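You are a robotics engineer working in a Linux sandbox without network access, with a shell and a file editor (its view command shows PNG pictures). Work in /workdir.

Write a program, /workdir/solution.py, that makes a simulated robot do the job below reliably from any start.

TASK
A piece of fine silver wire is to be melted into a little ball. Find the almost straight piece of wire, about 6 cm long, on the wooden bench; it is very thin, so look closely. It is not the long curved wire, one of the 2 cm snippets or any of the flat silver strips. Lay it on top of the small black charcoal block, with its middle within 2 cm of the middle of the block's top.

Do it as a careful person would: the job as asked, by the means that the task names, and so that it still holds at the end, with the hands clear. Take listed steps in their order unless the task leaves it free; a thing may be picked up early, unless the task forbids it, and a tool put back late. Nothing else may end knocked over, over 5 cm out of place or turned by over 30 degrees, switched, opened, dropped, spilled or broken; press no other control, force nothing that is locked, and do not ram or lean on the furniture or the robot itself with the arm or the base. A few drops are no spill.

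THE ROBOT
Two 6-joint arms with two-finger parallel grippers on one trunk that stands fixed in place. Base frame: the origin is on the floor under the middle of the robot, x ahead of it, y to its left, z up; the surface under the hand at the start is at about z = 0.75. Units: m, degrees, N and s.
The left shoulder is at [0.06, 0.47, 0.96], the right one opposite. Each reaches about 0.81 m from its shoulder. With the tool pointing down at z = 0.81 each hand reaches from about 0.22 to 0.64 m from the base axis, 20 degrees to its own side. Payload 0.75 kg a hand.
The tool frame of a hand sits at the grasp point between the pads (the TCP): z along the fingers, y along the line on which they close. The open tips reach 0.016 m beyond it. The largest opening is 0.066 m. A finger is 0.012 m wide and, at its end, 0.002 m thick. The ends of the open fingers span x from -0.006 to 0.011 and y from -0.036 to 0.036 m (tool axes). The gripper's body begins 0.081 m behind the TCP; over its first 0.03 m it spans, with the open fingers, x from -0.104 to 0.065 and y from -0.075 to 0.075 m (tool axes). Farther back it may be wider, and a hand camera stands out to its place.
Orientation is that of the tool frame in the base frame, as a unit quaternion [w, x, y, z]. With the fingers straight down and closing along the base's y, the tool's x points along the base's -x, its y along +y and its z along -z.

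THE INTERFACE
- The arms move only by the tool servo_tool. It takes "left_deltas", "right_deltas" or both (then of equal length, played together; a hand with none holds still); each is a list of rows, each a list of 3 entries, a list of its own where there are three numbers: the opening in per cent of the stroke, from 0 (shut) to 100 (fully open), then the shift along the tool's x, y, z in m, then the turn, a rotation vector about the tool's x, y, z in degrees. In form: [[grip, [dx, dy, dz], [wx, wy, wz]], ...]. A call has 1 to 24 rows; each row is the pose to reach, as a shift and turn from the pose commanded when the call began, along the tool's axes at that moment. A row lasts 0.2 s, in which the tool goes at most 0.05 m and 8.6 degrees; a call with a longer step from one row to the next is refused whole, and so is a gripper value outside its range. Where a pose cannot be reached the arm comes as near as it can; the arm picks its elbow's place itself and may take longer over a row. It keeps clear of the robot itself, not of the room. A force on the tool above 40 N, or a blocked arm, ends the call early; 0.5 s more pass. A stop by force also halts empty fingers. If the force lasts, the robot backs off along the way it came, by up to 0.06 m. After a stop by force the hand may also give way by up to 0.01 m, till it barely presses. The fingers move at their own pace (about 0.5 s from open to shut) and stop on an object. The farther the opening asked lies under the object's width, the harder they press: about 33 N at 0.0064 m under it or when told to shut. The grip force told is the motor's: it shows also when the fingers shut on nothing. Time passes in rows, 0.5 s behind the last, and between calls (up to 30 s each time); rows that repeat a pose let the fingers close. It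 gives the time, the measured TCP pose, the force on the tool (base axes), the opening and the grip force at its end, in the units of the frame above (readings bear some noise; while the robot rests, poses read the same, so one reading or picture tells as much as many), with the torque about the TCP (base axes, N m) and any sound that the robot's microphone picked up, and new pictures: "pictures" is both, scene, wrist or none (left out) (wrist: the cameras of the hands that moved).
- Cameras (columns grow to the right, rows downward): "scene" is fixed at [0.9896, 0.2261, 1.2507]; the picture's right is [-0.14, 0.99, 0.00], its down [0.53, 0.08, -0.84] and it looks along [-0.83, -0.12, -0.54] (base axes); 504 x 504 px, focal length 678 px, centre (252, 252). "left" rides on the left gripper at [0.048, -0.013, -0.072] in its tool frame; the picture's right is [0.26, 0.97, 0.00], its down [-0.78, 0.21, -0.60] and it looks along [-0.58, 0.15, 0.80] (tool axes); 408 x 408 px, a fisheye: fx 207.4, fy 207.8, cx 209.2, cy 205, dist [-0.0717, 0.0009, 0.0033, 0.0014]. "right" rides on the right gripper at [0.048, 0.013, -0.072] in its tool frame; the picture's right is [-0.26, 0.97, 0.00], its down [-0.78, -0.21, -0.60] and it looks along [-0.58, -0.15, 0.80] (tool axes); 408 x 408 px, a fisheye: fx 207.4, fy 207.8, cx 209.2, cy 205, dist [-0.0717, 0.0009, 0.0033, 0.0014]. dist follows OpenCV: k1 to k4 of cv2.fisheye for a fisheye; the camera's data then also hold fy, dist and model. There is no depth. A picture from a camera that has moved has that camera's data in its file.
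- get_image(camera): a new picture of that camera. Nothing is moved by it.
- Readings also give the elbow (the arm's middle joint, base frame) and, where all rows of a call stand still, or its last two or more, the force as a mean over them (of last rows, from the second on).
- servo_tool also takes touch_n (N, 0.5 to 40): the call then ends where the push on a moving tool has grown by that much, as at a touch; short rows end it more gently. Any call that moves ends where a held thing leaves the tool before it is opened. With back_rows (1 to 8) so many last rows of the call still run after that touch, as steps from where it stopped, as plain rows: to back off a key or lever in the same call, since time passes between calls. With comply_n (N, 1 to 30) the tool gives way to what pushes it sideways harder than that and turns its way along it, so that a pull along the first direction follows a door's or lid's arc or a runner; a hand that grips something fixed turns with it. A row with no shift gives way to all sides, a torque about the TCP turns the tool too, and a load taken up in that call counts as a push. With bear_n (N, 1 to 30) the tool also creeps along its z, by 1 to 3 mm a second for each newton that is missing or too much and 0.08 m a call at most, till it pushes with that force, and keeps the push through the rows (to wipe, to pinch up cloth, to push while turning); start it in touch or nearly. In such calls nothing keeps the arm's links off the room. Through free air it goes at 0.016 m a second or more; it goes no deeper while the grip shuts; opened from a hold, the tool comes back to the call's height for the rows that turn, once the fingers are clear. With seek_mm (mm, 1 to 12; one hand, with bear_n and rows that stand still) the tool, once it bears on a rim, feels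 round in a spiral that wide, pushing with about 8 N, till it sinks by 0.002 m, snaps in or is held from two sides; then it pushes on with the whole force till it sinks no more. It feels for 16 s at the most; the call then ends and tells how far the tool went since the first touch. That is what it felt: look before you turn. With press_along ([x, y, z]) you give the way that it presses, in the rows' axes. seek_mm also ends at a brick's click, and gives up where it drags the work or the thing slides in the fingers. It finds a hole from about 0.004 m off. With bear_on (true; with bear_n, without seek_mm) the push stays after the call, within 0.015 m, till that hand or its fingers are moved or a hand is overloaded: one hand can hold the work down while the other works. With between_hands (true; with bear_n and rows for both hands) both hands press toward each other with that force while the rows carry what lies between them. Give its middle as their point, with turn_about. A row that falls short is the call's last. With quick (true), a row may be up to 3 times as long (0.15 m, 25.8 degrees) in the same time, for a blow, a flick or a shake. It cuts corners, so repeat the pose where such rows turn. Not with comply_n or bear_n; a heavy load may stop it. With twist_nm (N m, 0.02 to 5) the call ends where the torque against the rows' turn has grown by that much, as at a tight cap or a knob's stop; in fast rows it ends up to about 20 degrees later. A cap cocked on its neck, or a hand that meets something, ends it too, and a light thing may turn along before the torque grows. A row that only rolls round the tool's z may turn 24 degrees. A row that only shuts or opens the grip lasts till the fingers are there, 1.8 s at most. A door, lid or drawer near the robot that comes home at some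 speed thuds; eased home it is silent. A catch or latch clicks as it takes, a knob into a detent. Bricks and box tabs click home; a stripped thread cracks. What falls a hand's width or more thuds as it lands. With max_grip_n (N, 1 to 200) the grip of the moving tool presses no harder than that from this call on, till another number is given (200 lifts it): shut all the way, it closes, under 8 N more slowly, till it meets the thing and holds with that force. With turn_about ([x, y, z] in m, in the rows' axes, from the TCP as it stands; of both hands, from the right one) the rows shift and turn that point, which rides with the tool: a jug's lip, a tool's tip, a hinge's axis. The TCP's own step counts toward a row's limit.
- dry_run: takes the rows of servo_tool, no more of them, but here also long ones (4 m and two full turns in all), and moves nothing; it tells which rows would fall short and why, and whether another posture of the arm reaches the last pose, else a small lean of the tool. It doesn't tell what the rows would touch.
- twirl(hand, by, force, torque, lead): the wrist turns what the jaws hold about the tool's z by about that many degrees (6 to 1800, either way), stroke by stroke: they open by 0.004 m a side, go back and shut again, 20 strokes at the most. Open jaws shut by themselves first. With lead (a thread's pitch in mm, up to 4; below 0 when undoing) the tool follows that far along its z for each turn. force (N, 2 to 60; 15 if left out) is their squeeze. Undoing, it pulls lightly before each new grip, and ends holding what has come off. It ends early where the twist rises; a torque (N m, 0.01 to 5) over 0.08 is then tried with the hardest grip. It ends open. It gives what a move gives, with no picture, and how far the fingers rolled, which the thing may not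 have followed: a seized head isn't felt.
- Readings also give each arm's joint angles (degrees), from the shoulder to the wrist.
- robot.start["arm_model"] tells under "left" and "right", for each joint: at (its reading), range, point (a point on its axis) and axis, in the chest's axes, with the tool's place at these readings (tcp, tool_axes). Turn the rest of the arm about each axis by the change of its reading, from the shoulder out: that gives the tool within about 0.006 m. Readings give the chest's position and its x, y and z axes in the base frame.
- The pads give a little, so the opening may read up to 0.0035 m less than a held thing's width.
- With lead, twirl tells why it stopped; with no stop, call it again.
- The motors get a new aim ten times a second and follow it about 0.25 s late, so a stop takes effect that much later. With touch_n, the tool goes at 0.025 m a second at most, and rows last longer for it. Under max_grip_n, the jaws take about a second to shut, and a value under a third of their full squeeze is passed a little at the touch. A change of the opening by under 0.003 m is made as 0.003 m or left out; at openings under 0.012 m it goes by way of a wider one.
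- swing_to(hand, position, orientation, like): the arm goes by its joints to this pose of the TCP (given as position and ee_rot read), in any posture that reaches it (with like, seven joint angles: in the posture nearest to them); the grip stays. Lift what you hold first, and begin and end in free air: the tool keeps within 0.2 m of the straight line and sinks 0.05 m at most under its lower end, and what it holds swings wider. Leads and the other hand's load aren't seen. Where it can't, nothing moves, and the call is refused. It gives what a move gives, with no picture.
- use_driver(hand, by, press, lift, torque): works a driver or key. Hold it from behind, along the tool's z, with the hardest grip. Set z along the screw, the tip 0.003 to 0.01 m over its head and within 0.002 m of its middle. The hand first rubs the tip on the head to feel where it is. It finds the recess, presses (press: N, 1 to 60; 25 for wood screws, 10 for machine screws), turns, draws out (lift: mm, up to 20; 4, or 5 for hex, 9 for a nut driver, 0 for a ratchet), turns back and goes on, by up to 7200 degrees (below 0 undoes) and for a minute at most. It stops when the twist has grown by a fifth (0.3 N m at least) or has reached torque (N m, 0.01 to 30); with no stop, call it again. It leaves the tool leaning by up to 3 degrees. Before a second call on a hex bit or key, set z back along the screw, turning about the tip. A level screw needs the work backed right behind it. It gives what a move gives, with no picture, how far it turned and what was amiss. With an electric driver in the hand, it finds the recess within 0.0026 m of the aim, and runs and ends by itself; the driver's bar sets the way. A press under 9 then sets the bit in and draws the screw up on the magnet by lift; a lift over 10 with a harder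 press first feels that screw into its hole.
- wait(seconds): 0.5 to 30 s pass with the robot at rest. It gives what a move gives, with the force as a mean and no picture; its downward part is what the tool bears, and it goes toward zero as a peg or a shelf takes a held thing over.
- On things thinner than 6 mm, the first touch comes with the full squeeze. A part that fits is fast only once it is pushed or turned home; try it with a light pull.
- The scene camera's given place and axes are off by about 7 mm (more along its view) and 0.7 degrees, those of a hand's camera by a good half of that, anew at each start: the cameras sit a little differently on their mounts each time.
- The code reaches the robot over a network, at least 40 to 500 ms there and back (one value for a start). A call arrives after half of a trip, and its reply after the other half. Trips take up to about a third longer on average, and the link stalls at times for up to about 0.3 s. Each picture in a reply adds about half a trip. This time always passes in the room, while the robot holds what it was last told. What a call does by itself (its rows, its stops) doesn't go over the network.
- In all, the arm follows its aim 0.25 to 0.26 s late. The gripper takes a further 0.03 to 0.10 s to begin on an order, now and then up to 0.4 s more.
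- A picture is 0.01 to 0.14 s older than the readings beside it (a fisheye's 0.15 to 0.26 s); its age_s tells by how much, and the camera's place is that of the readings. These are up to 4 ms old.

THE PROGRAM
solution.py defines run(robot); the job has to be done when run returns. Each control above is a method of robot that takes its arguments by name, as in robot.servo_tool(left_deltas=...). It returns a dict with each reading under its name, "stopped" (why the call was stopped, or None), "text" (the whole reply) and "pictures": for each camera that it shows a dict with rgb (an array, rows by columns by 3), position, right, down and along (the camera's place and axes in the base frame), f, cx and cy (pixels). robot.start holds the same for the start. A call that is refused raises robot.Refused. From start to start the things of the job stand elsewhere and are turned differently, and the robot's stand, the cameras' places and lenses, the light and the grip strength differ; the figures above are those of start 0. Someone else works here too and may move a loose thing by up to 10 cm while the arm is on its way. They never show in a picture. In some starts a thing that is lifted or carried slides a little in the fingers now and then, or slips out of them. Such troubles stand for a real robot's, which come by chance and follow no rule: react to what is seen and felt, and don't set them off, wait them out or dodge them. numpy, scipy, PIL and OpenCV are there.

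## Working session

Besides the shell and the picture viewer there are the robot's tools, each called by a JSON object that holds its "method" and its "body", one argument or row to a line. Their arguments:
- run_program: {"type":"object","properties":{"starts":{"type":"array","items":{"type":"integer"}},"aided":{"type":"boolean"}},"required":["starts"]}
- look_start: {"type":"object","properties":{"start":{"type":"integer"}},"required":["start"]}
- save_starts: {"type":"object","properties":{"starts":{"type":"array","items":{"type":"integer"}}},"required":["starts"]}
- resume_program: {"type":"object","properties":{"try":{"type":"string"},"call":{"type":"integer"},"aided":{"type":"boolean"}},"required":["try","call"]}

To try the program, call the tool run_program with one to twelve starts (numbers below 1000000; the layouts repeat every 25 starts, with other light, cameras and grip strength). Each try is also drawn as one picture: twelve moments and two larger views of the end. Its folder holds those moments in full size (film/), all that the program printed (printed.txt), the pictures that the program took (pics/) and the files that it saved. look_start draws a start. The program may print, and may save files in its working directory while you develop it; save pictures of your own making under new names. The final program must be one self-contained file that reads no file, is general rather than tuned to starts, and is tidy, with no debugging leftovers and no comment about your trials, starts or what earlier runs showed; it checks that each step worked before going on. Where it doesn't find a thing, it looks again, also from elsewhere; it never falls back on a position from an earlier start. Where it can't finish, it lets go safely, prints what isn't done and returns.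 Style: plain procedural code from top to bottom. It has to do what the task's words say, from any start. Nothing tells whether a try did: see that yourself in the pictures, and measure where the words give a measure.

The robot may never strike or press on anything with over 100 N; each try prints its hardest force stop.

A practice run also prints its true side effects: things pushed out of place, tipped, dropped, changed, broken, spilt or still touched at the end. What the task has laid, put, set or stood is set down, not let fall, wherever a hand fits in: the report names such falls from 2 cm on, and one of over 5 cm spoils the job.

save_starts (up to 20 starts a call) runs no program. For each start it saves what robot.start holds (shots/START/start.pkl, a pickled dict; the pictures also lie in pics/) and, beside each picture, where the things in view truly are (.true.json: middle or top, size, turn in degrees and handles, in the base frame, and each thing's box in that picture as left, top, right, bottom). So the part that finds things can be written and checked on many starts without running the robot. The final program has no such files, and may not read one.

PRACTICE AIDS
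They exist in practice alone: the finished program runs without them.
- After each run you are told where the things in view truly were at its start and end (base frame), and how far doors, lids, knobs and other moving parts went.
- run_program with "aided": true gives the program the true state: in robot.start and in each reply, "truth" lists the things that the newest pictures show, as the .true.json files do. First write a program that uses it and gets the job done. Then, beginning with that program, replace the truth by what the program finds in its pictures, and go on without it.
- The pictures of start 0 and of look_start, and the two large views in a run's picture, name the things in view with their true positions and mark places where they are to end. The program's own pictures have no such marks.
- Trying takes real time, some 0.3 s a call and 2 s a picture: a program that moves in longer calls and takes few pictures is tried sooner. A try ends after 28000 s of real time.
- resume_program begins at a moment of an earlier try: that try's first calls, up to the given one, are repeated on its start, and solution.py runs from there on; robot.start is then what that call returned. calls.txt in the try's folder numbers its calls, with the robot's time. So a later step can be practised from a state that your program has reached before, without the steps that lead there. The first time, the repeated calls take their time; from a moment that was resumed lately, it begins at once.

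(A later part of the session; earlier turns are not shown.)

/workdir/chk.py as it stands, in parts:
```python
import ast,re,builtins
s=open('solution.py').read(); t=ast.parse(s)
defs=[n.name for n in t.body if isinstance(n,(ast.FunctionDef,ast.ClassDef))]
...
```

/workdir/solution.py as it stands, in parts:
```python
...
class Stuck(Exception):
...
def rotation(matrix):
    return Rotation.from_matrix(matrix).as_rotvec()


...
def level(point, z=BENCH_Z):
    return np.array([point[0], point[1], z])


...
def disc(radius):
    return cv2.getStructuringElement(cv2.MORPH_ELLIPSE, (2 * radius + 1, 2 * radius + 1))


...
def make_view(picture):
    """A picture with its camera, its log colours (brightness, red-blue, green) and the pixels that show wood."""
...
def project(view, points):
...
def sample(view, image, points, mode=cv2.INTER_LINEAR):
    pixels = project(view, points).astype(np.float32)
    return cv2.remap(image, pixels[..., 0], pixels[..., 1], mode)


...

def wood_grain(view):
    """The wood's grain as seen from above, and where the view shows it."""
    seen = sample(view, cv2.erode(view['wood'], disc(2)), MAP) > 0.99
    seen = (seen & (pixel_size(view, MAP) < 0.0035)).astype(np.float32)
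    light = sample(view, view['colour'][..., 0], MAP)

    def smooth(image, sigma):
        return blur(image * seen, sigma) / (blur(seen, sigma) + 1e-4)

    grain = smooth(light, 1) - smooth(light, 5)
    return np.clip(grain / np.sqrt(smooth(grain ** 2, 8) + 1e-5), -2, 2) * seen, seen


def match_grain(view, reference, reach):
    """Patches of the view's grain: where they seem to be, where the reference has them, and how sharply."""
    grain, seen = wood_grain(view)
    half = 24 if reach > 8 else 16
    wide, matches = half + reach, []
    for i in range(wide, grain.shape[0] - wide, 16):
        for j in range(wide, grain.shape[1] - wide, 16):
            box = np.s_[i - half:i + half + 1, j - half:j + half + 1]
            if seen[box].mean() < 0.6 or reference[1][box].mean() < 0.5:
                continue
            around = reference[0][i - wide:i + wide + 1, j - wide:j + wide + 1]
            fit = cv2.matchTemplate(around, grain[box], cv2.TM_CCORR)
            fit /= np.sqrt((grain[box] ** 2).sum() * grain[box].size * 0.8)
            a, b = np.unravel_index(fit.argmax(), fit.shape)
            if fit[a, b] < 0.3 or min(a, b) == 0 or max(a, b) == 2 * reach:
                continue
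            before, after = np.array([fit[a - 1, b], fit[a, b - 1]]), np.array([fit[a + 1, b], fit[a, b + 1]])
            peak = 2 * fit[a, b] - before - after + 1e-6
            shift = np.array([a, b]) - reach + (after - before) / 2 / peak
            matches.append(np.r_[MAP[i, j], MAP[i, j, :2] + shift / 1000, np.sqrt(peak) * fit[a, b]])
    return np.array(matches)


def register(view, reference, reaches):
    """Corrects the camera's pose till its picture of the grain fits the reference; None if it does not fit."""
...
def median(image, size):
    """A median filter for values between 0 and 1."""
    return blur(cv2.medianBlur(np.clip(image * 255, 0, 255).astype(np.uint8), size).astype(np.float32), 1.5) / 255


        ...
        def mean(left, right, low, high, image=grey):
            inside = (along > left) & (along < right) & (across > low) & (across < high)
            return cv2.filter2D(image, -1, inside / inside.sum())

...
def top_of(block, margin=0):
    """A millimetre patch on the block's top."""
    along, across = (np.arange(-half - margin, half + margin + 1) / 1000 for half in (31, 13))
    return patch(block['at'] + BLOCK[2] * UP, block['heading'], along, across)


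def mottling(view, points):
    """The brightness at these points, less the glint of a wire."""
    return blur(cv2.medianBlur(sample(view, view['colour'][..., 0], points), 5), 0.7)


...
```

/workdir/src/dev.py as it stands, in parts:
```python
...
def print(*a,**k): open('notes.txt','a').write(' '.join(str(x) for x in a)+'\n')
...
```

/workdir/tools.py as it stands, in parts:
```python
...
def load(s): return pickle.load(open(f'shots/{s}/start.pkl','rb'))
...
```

View /workdir/o.png

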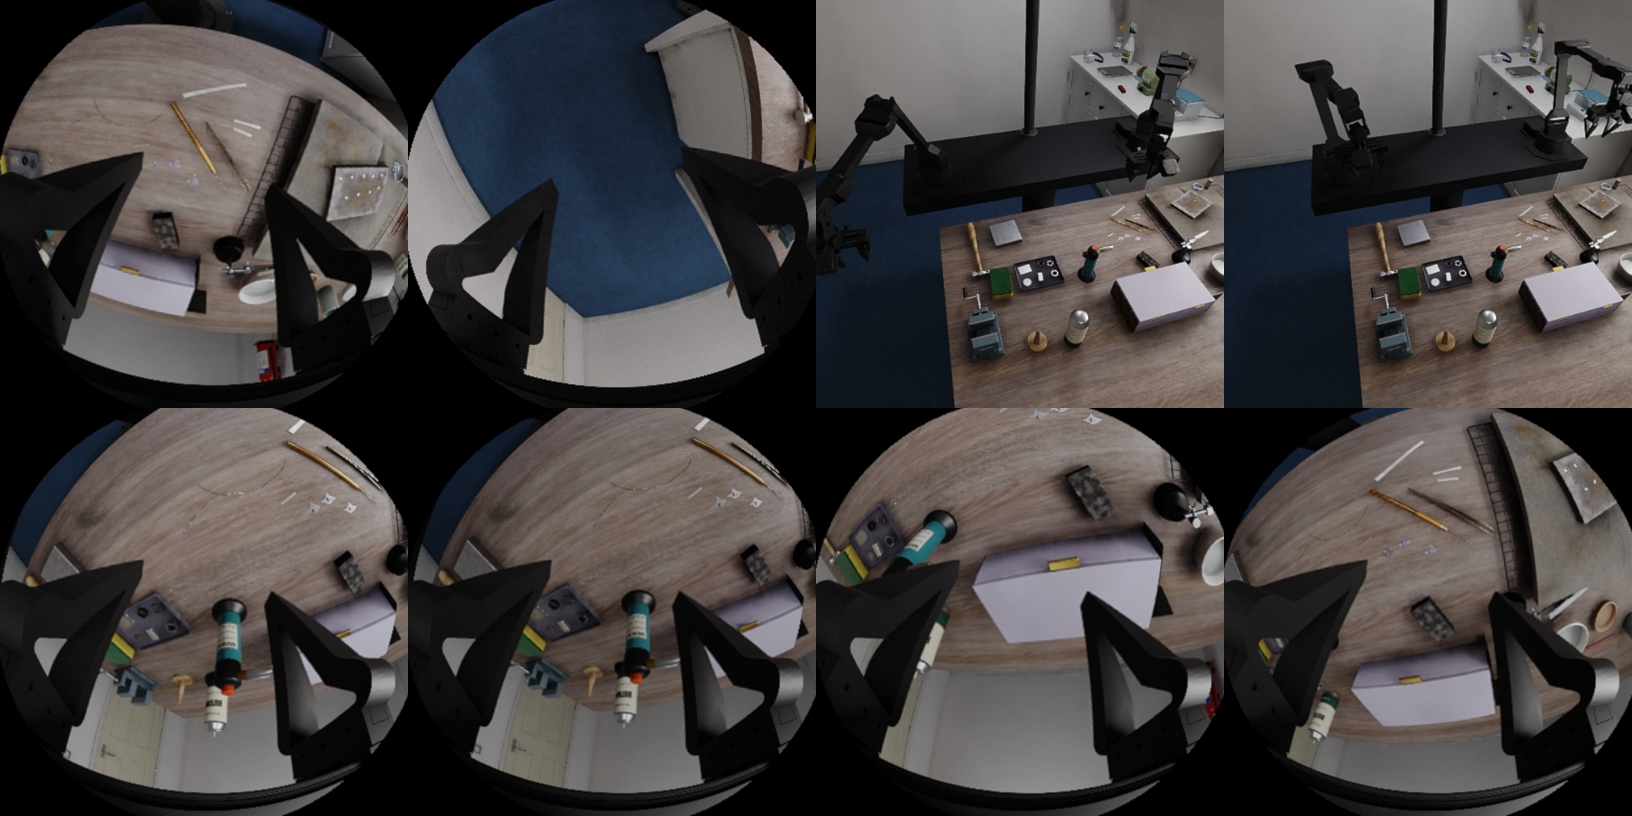

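View /workdir/runs/070_start306/film.png

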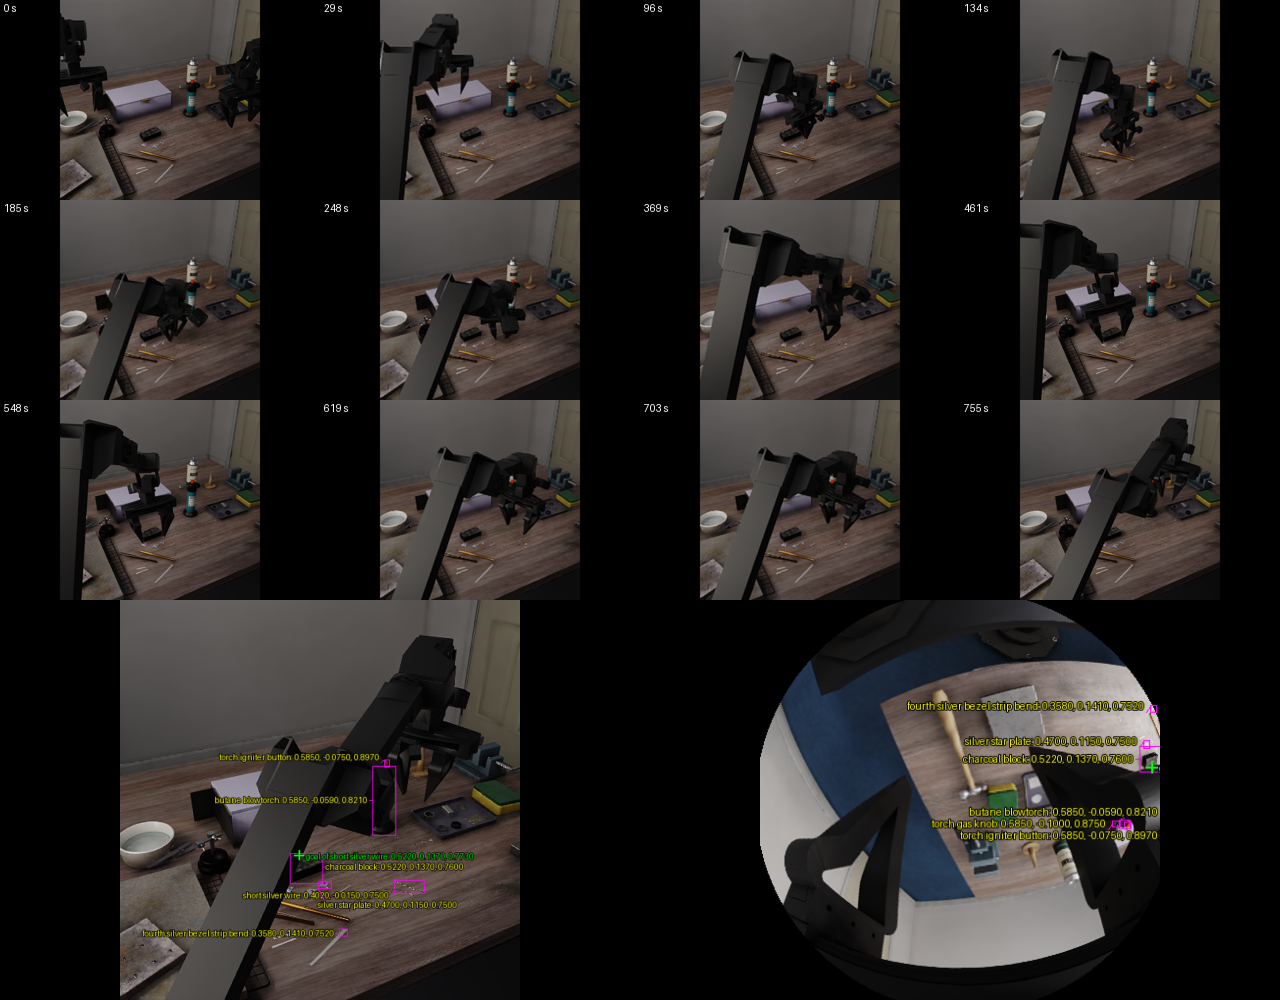

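```bash
cd /workdir; cat runs/070_start304/pics/004_scene.json | cut -c1-600; echo; cat runs/070_start304/pics/010_left.json | cut -c1-900; echo; python3 - <<'EOF'
import glob,json,numpy as np,sys
rows=[]
for f in sorted(glob.glob('runs/*_start*/pics/000_scene.json')+glob.glob('shots/*/pics/*scene.json')):
    try: j=json.load(open(f))
    except: continue
    if 'position' not in j: continue
    n=int(f.split('start')[1].split('/')[0]) if 'runs' in f else int(f.split('/')[1])
    p=np.array(j['position']); o=np.array([0.44,0.1,0.75])-p
    rows.append((round((o**2).sum()/abs(o[2])/j['f']*1000,2),n,np.round(p,2).tolist(),round(j['f'])))
seen=set()
for r in sorted(rows,reverse=True):
    if r[1] in seen: continue
    seen.add(r[1])
    if len(seen)<14: print(r)
print(len(seen))
EOF
ls shots | wc -l; ls runs/070_start306/pics | tr '\n' ' '; cat runs/070_start306/calls.txt | awk '{printf "%s:%s:%s ", $1,$2,substr($4,1,1)}' | cut -c1-6000
```

```text
{"position": [1.039, -0.3809, 1.6023], "right": [0.2572, 0.9664, 0.0], "down": [0.6752, -0.1797, -0.7154], "along": [-0.6914, 0.184, -0.6987], "f": 359.8, "cx": 252.0, "cy": 252.0, "age_s": 0.119}

{"position": [0.368, 0.0835, 1.0202], "right": [0.5067, 0.8607, -0.0477], "down": [0.6084, -0.3178, 0.7273], "along": [0.6108, -0.3976, -0.6847], "f": 207.4, "cx": 209.2, "cy": 205.0, "fy": 207.8, "dist": [-0.0717, 0.0009, 0.0033, 0.0014], "model": "fisheye", "age_s": 0.216}

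(np.float64(4.29), 304, [1.04, -0.38, 1.6], 360)
(np.float64(2.44), 34, [1.28, 0.16, 1.52], 692)
(np.float64(2.34), 59, [1.22, 0.31, 1.52], 692)
(np.float64(2.32), 202, [-0.17, 0.5, 1.25], 676)
(np.float64(2.26), 133, [1.11, -0.3, 1.61], 692)
(np.float64(2.23), 219, [1.18, -0.13, 1.51], 692)
(np.float64(2.21), 14, [1.16, 0.34, 1.59], 692)
(np.float64(2.14), 32, [1.15, 0.3, 1.56], 692)
(np.float64(2.12), 306, [-0.11, 0.42, 1.3], 608)
(np.float64(2.12), 17, [0.73, -0.37, 1.35], 524)
(np.float64(2.11), 243, [0.73, -0.5, 1.78], 692)
(np.float64(2.11), 222, [1.04, 0.47, 1.65], 692)
(np.float64(2.1), 301, [0.81, -0.36, 1.28], 563)
96
15
000_left.json 000_left.png 000_right.json 000_right.png 000_scene.json 000_scene.png 004_scene.json 004_scene.png 006_left.json 006_left.png 010_left.json 010_left.png 016_left.json 016_left.png 021_left.json 021_left.png 026_left.json 026_left.png 030_left.json 030_left.png 035_left.json 035_left.png 039_left.json 039_left.png 044_left.json 044_left.png 049_left.json 049_left.png 052_left.json 052_left.png 055_left.json 055_left.png 056_scene.json 056_scene.png 072_left.json 072_left.png 073_scene.json 073_scene.png 089_left.json 089_left.png 090_scene.json 090_scene.png 106_left.json 106_left.png 107_scene.json 107_scene.png 123_left.json 123_left.png 124_scene.json 124_scene.png 142_left.json 142_left.png 143_scene.json 143_scene.png 163_left.json 163_left.png 164_scene.json 164_scene.png 180_left.json 180_left.png 181_scene.json 181_scene.png 197_left.json 197_left.png 198_scene.json 198_scene.png 202_left.json 202_left.png 206_left.json 206_left.png 210_left.json 210_left.png 215_left.json 215_left.png 219_left.json 219_left.png 223_left.json 223_left.png 227_left.json 227_left.png 231_left.json 231_left.png 232_scene.json 232_scene.png 239_left.json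 239_left.png 241_left.json 241_left.png 243_left.json 243_left.png 244_scene.json 244_scene.png 248_left.json 248_left.png 252_left.json 252_left.png 256_left.json 256_left.png 261_left.json 261_left.png 264_left.json 264_left.png 268_left.json 268_left.png 271_left.json 271_left.png 276_left.json 276_left.png 277_scene.json 277_scene.png 283_left.json 283_left.png 286_left.json 286_left.png 288_left.json 288_left.png 290_left.json 290_left.png 291_scene.json 291_scene.png 295_left.json 295_left.png 299_left.json 299_left.png 303_left.json 303_left.png 307_left.json 307_left.png 311_left.json 311_left.png 315_left.json 315_left.png 318_left.json 318_left.png 322_left.json 322_left.png 323_scene.json 323_scene.png 329_left.json 329_left.png 331_left.json 331_left.png 334_left.json 334_left.png 335_scene.json 335_scene.png 339_left.json 339_left.png 343_left.json 343_left.png 347_left.json 347_left.png 351_left.json 351_left.png 354_left.json 354_left.png 357_left.json 357_left.png 361_left.json 361_left.png 365_left.json 365_left.png 366_scene.json 366_scene.png 372_left.json 372_left.png 374_left.json 374_left.png 377_left.json 377_left.png 378_scene.json 378_scene.png 382_left.json 382_left.png 386_left.json 386_left.png 390_left.json 390_left.png 394_left.json 394_left.png 397_left.json 397_left.png 401_left.json 401_left.png 405_left.json 405_left.png 409_left.json 409_left.png 410_scene.json 410_scene.png 416_left.json 416_left.png 418_left.json 418_left.png 420_left.json 420_left.png 421_scene.json 421_scene.png 1:2.5:s 2:5.1:s 3:5.3:g 4:10.3:s 5:10.5:g 6:12.1:s 7:13.7:s 8:14.0:g 9:16.3:s 10:17.5:s 11:18.9:s 12:20.7:s 13:21.0:g 14:23.1:s 15:24.3:s 16:25.9:s 17:26.2:g 18:29.0:s 19:30.3:s 20:32.3:s 21:32.6:g 22:34.8:s 23:36.8:s 24:37.1:g 25:39.3:s 26:40.5:s 27:42.3:s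 28:42.6:g 29:45.7:s 30:48.1:s 31:48.4:g 32:51.5:s 33:53.5:s 34:55.9:s 35:56.1:g 36:78.7:s 37:79.9:s 38:81.9:s 39:82.1:g 40:84.3:s 41:84.6:g 42:94.3:s 43:94.5:g 44:96.3:g 45:98.5:s 46:99.9:s 47:101.3:s 48:102.7:s 49:105.3:s 50:106.9:s 51:108.5:s 52:110.1:s 53:111.5:s 54:113.5:s 55:115.1:s 56:116.7:s 57:117.0:g 58:118.9:g 59:121.1:s 60:122.5:s 61:124.1:s 62:125.7:s 63:128.2:s 64:131.2:s 65:134.2:s 66:136.8:s 67:138.2:s 68:140.2:s 69:141.4:s 70:143.0:s 71:143.3:g 72:144.9:g 73:147.1:s 74:148.6:s 75:150.2:s 76:152.2:s 77:154.2:s 78:156.2:s 79:157.6:s 80:159.8:s 81:161.0:s 82:163.6:s 83:166.2:s 84:169.0:s 85:171.8:s 86:172.1:g 87:173.9:g 88:176.0:s 89:177.2:s 90:178.4:s 91:180.2:s 92:181.8:s 93:184.6:s 94:187.2:s 95:190.7:s 96:193.3:s 97:194.8:s 98:197.0:s 99:198.0:s 100:199.8:s 101:200.1:g 102:201.9:g 103:204.1:s 104:205.4:s 105:206.8:s 106:208.2:s 107:209.6:s 108:212.4:s 109:214.0:s 110:216.8:s 111:220.0:s 112:223.4:s 113:226.4:s 114:227.8:s 115:230.0:s 116:231.2:s 117:232.8:s 118:233.1:g 119:234.6:g 120:236.8:s 121:238.2:s 122:239.4:s 123:241.2:s 124:242.8:s 125:245.6:s 126:248.3:s 127:252.1:s 128:254.7:s 129:256.1:s 130:258.3:s 131:259.5:s 132:261.8:s 133:263.8:s 134:265.9:s 135:267.9:s 136:270.4:s 137:270.6:g 138:272.3:g 139:274.5:s 140:275.9:s 141:277.3:s 142:278.7:s 143:280.5:s 144:282.1:s 145:285.4:s 146:288.4:s 147:292.6:s 148:295.4:s 149:296.8:s 150:299.0:s 151:300.2:s 152:301.8:s 153:302.1:g 154:303.7:g 155:305.9:s 156:307.3:s 157:308.5:s 158:309.7:s 159:312.7:s 160:314.3:s 161:316.7:s 162:318.5:s 163:320.4:s 164:322.0:s 165:323.4:s 166:325.6:s 167:326.8:s 168:328.4:s 169:328.7:g 170:330.4:g 171:333.0:s 172:334.4:s 173:336.0:s 174:336.3:g 175:338.6:s 176:339.8:s 177:341.4:s 178:341.6:g 179:343.8:s 180:345.2:s 181:346.8:s 182:347.0:g 183:349.3:s 184:350.7:s 185:352.7:s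 186:353.0:g 187:355.2:s 188:356.4:s 189:358.0:s 190:358.2:g 191:360.5:s 192:361.7:s 193:363.3:s 194:363.5:g 195:366.6:s 196:368.9:s 197:369.2:g 198:372.2:s 199:374.2:s 200:376.6:s 201:376.9:g 202:377.9:g 203:392.3:s 204:393.9:s 205:395.4:s 206:396.8:s 207:398.8:s 208:399.1:g 209:401.5:s 210:401.8:g 211:412.3:s 212:412.6:g 213:414.3:g 214:416.8:s 215:418.3:s 216:419.9:s 217:420.1:g 218:422.4:s 219:423.8:s 220:425.4:s 221:425.7:g 222:427.8:s 223:428.9:s 224:430.5:s 225:430.8:g 226:433.1:s 227:434.3:s 228:436.3:s 229:436.6:g 230:438.9:s 231:440.9:s 232:441.2:g 233:443.3:s 234:444.5:s 235:446.1:s 236:446.4:g 237:449.3:s 238:451.7:s 239:452.0:g 240:455.0:s 241:457.2:s 242:459.6:s 243:459.8:g 244:460.9:g 245:478.9:s 246:480.3:s 247:481.7:s 248:483.1:s 249:484.9:s 250:485.2:g 251:487.4:s 252:487.7:g 253:490.2:s 254:490.5:g 255:499.2:s 256:499.5:g 257:501.0:g 258:503.7:s 259:505.1:s 260:506.7:s 261:507.0:g 262:509.2:s 263:510.4:s 264:512.0:s 265:512.3:g 266:514.4:s 267:516.0:s 268:517.6:s 269:517.8:g 270:520.1:s 271:521.3:s 272:523.3:s 273:523.6:g 274:525.8:s 275:527.6:s 276:527.9:g 277:529.9:s 278:531.2:s 279:532.8:s 280:533.0:g 281:536.1:s 282:538.7:s 283:538.9:g 284:542.0:s 285:544.0:s 286:546.4:s 287:546.6:g 288:547.6:g 289:564.7:s 290:566.2:s 291:567.8:s 292:569.2:s 293:571.2:s 294:571.5:g 295:574.0:s 296:574.2:g 297:583.5:s 298:583.8:g 299:585.4:g 300:587.9:s 301:589.4:s 302:591.0:s 303:591.2:g 304:593.5:s 305:594.6:s 306:596.2:s 307:596.5:g 308:598.6:s 309:600.0:s 310:601.6:s 311:601.9:g 312:604.1:s 313:605.3:s 314:607.3:s 315:607.5:g 316:609.9:s 317:611.9:s 318:612.2:g 319:614.0:s 320:615.8:s 321:616.1:g 322:619.1:s 323:621.5:s 324:621.8:g 325:624.7:s 326:626.7:s 327:629.1:s 328:629.4:g 329:630.5:g 330:647.7:s 331:649.1:s 332:650.5:s 333:651.9:s 334:653.9:s 335:654.2:g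 336:656.5:s 337:656.8:g 338:665.7:s 339:666.0:g 340:667.8:g 341:670.3:s 342:671.7:s 343:673.3:s 344:673.6:g 345:675.8:s 346:677.0:s 347:678.6:s 348:678.9:g 349:681.0:s 350:682.6:s 351:684.4:s 352:684.7:g 353:687.0:s 354:688.2:s 355:690.2:s 356:690.5:g 357:692.8:s 358:694.6:s 359:694.8:g 360:697.2:s 361:698.4:s 362:700.0:s 363:700.3:g 364:703.3:s 365:705.7:s 366:706.0:g 367:708.8:s 368:710.8:s 369:713.2:s 370:713.5:g 371:714.5:g 372:731.8:s 373:733.2:s 374:734.6:s 375:736.0:s 376:738.0:s 377:738.2:g 378:740.7:s 379:741.0:g 380:750.1:s 381:750.4:g 382:752.0:g 383:754.6:s 
```

```bash
cd /workdir; cat > t70.py <<'EOF'
import sys,glob,json,cv2,numpy as np
from solution import *
def pic(run,name):
    j=json.load(open(f'runs/{run}/pics/{name}.json')); j['rgb']=cv2.imread(f'runs/{run}/pics/{name}.png')[...,::-1].copy(); return j
def sheet(ims,n,fn):
    ims=list(ims)
    while len(ims)%n: ims.append(ims[0]*0)
    cv2.imwrite(fn,np.vstack([np.hstack(ims[i:i+n]) for i in range(0,len(ims),n)])[...,::-1])
if __name__=='__main__':
    run='070_start306'; ims=[]
    for n in ('004','164','181','198','232','244','277','291'):
        v=make_view(pic(run,n+'_scene')); blk=dict(at=level([.522,.137]),heading=95); P=top_of(blk)
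        if n=='004': v0=v
        free=sample(v,cv2.erode(v['plain'],disc(2)),P)>0.99
        print(n,free.mean(), np.corrcoef(mottling(v,P)[free],mottling(v0,P)[free])[0,1] if free.sum()>9 else None, np.median(sample(v,v['colour'],P),(0,1)), np.median(v['rgb']))
        im=v['rgb'].copy(); c=project(v,P[[0,0,-1,-1],[0,-1,-1,0]]).round().astype(np.int32); cv2.polylines(im,[c],True,(255,0,0),1)
        ims.append(cv2.resize(im,(400,400)))
    sheet(ims,4,'o.png')
EOF
python3 t70.py
```

```text
004 0.6578483245149912 0.9999999999999998 [-0.07147223  0.00049363 -0.01497372] 75.0
164 0.6019988242210464 0.9935188674458592 [-0.06206477 -0.00727105 -0.00908493] 70.0
181 0.4673721340388007 -0.10441357743570358 [-0.6089524  -0.24670096  0.02849093] 70.0
198 1.0 -0.02999255450440444 [-0.652772   -0.24123408  0.03058725] 71.0
232 0.5673133450911229 0.9748105052474975 [-0.14756851  0.02848239 -0.01532383] 63.0
244 1.0 -0.12524542395401844 [-0.67897344 -0.24432011  0.03069107] 71.0
277 0.5743680188124632 0.9706930303967011 [-0.14876135  0.02926369 -0.01429399] 63.0
291 1.0 -0.02670300558486718 [-0.6578619  -0.24269582  0.03237811] 71.0
```

View /workdir/o.png

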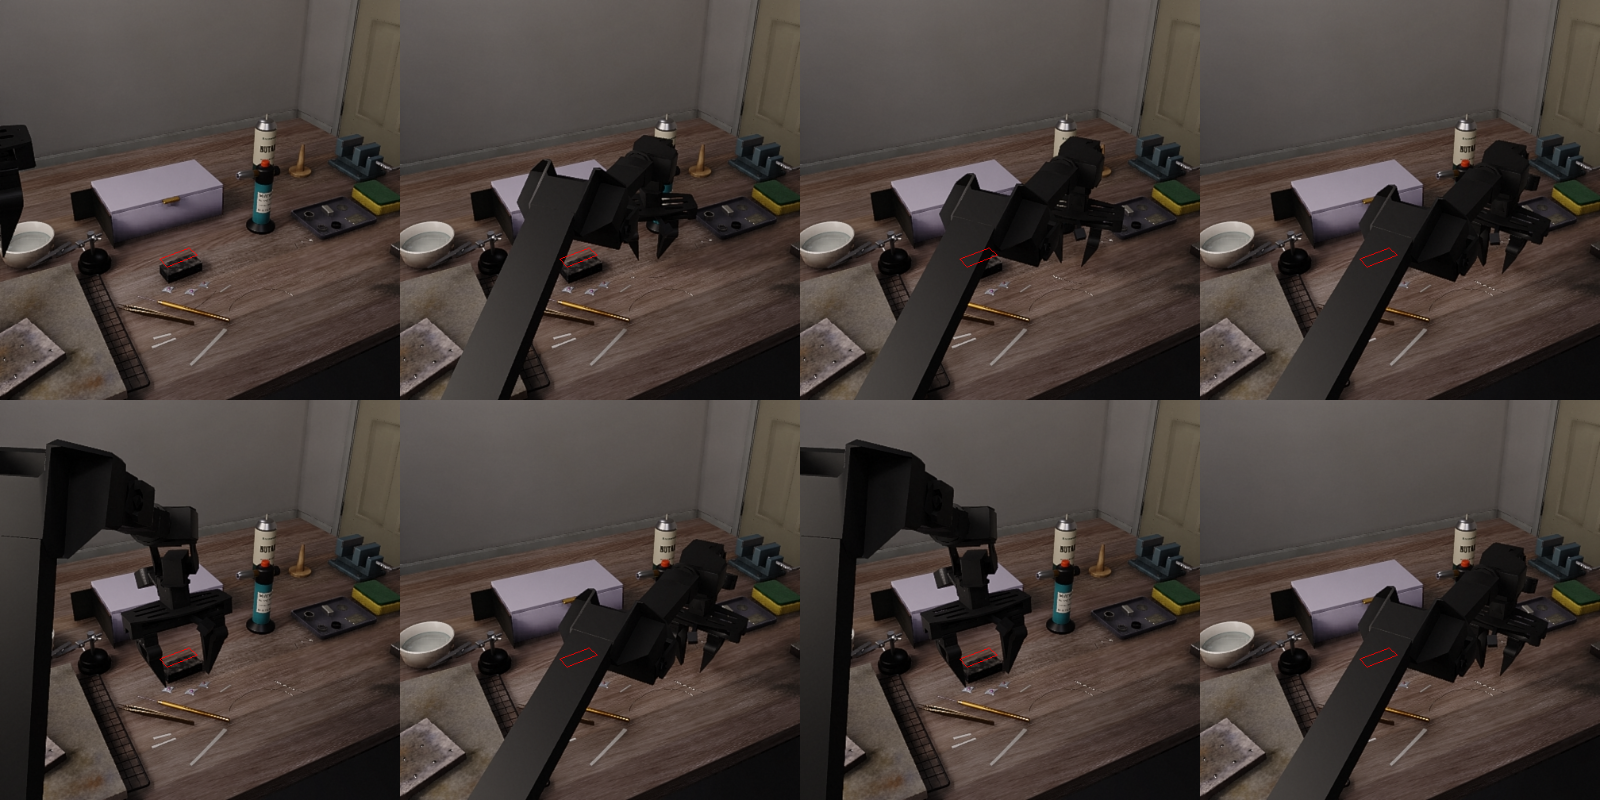

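{"method": "save_starts", "body": {
  "starts": [1000,1001,1002,1003,1004,1005,1006,1007,1008,1009,1010,1011,1012,1013,1014,1015,1016,1017,1018,1019]
}}

```text
shots/1000: start.pkl, pics/000_scene.true.json, pics/000_right.true.json, pics/000_left.true.json
shots/1001: start.pkl, pics/000_scene.true.json, pics/000_right.true.json, pics/000_left.true.json
shots/1002: start.pkl, pics/000_scene.true.json, pics/000_right.true.json, pics/000_left.true.json
shots/1003: start.pkl, pics/000_scene.true.json, pics/000_right.true.json, pics/000_left.true.json
shots/1004: start.pkl, pics/000_scene.true.json, pics/000_right.true.json, pics/000_left.true.json
shots/1005: start.pkl, pics/000_scene.true.json, pics/000_right.true.json, pics/000_left.true.json
shots/1006: start.pkl, pics/000_scene.true.json, pics/000_right.true.json, pics/000_left.true.json
shots/1007: start.pkl, pics/000_scene.true.json, pics/000_right.true.json, pics/000_left.true.json
shots/1008: start.pkl, pics/000_scene.true.json, pics/000_right.true.json, pics/000_left.true.json
shots/1009: start.pkl, pics/000_scene.true.json, pics/000_right.true.json, pics/000_left.true.json
shots/1010: start.pkl, pics/000_scene.true.json, pics/000_right.true.json, pics/000_left.true.json
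shots/1011: start.pkl, pics/000_scene.true.json, pics/000_right.true.json, pics/000_left.true.json
shots/1012: start.pkl, pics/000_scene.true.json, pics/000_right.true.json, pics/000_left.true.json
shots/1013: start.pkl, pics/000_scene.true.json, pics/000_right.true.json, pics/000_left.true.json
shots/1014: start.pkl, pics/000_scene.true.json, pics/000_right.true.json, pics/000_left.true.json
shots/1015: start.pkl, pics/000_scene.true.json, pics/000_right.true.json, pics/000_left.true.json
shots/1016: start.pkl, pics/000_scene.true.json, pics/000_right.true.json, pics/000_left.true.json
shots/1017: start.pkl, pics/000_scene.true.json, pics/000_right.true.json, pics/000_left.true.json
shots/1018: start.pkl, pics/000_scene.true.json, pics/000_right.true.json, pics/000_left.true.json
shots/1019: start.pkl, pics/000_scene.true.json, pics/000_right.true.json, pics/000_left.true.json
```

```bash
cd /workdir; cat > t71.py <<'EOF'
from t70 import *
import solution as S
src=open('solution.py').read()
code=src[src.index('def wood_grain'):src.index('def match_grain')].replace('< 0.0035','< LIM')
exec(code,S.__dict__)
run='070_start304'
sc=make_view(pic(run,'004_scene')); ims=[]
for lim in (0.0035,0.005,0.007):
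    S.LIM=lim; g=S.wood_grain(sc); S.LIM=0.0035
    print(lim,g[1].mean())
    if lim==0.007: ims.append(g[0])
    for n in ('010','016','021'):
        v=make_view(pic(run,n+'_left'))
        m=match_grain(v,g,25)
        f=register(v,g,(25,10,4)) or register(v,g,(35,12,5,3))
        print(' ',n,len(m),f and (np.round((f['at']-v['at'])*1000),np.round(np.degrees(rotation(f['axes']@v['axes'].T)),1), len(match_grain(f,g,4))))
        if lim==0.007: ims.append(S.wood_grain(f or v)[0])
sheet([np.dstack([np.clip(128+i*60,0,255).astype('u1')]*3) for i in ims],2,'o.png')
EOF
python3 t71.py
```

```text
0.0035 0.08136228
  010 0 None
  016 5 None
  021 3 None
0.005 0.513118
  010 377 (array([0., 4., 2.]), array([-1.1,  2.8, -1.7]), 322)
  016 169 (array([-4.,  6.,  1.]), array([-1.9,  1.7, -2.5]), 181)
  021 232 (array([1., 3., 5.]), array([-2.4,  2.8, -1.4]), 230)
0.007 0.6002388
  010 375 (array([0., 4., 2.]), array([-1.1,  2.8, -1.7]), 324)
  016 169 (array([-4.,  6.,  1.]), array([-1.9,  1.7, -2.5]), 181)
  021 286 (array([0., 3., 5.]), array([-2.5,  2.8, -1.4]), 265)
```

View /workdir/o.png

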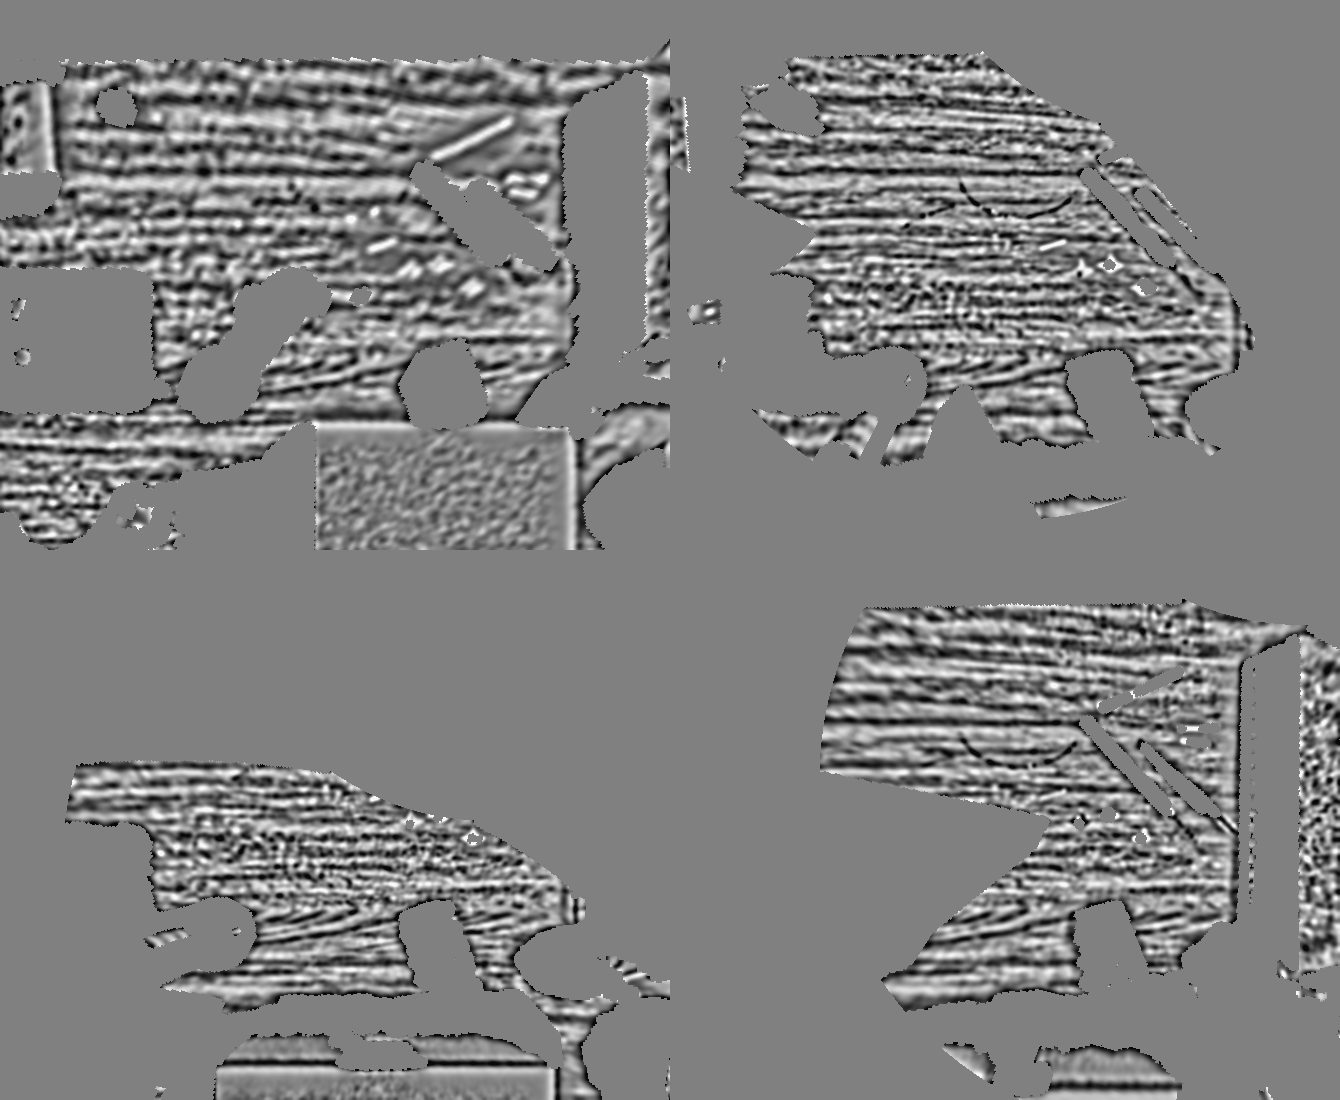

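```bash
cd /workdir; cat > t72.py <<'EOF'
from t70 import *
import os
run=sys.argv[1]; a,b=int(sys.argv[2]),int(sys.argv[3])
fs=[os.path.basename(f)[:-4] for f in sorted(glob.glob(f'runs/{run}/pics/*_left.png'))]
print(fs[-45:])
ims=[]
for n in fs[a:b or None]:
    p=pic(run,n); im=cv2.resize(p['rgb'][60:330,70:340],(540,540),interpolation=cv2.INTER_CUBIC); im=(255*(im/255)**0.7).astype('u1'); cv2.putText(im,n,(5,15),0,0.5,(255,255,0)); ims.append(im); print(n,p['position'])
sheet(ims,3,sys.argv[4])
EOF
python3 t72.py 070_start303 -6 0 o.png; python3 t72.py 070_start309 -33 -27 o2.png;  python3 - <<'EOF'
import glob,json,numpy as np,sys
rows=[]
for f in sorted(glob.glob('shots/10??/pics/000_scene.json')):
    j=json.load(open(f)); n=int(f.split('/')[1])
    p=np.array(j['position']); o=np.array([0.44,0.1,0.75])-p
    rows.append((float(round((o**2).sum()/abs(o[2])/j['f']*1000,2)),n,np.round(p,2).tolist(),round(j['f'])))
print(*sorted(rows,reverse=True)[:5],sep='\n')
EOF
```

```text
['000_left', '005_left', '009_left', '014_left', '018_left', '023_left', '027_left', '032_left', '036_left', '041_left', '049_left', '052_left', '069_left', '091_left', '106_left', '120_left', '136_left', '150_left', '165_left', '172_left']
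106_left [0.3028, 0.0467, 0.8727]
120_left [0.2813, 0.0458, 0.8706]
136_left [0.3108, 0.0224, 0.8647]
150_left [0.3473, 0.0246, 0.8618]
165_left [0.5661, 0.0753, 0.8455]
172_left [0.5715, 0.0761, 0.8712]
['518_left', '520_left', '522_left', '527_left', '531_left', '536_left', '540_left', '544_left', '548_left', '552_left', '557_left', '565_left', '567_left', '569_left', '574_left', '576_left', '578_left', '584_left', '586_left', '588_left', '591_left', '593_left', '595_left', '601_left', '606_left', '610_left', '614_left', '618_left', '622_left', '625_left', '629_left', '636_left', '638_left', '640_left', '642_left', '648_left', '650_left', '652_left', '659_left', '661_left', '663_left', '665_left', '668_left', '670_left', '672_left']
567_left [0.4858, 0.3738, 0.8686]
569_left [0.4635, 0.3735, 0.8761]
574_left [0.49, 0.1572, 0.8696]
576_left [0.4894, 0.1379, 0.8704]
578_left [0.4844, 0.157, 0.8754]
584_left [0.411, -0.0174, 0.8622]
(2.33, 1006, [1.2, 0.34, 1.46], 692)
(2.25, 1004, [0.97, 0.18, 1.53], 510)
(2.22, 1017, [0.62, -0.45, 1.35], 520)
(2.09, 1005, [1.14, -0.06, 1.59], 692)
(2.03, 1014, [1.04, 0.37, 1.68], 692)
```

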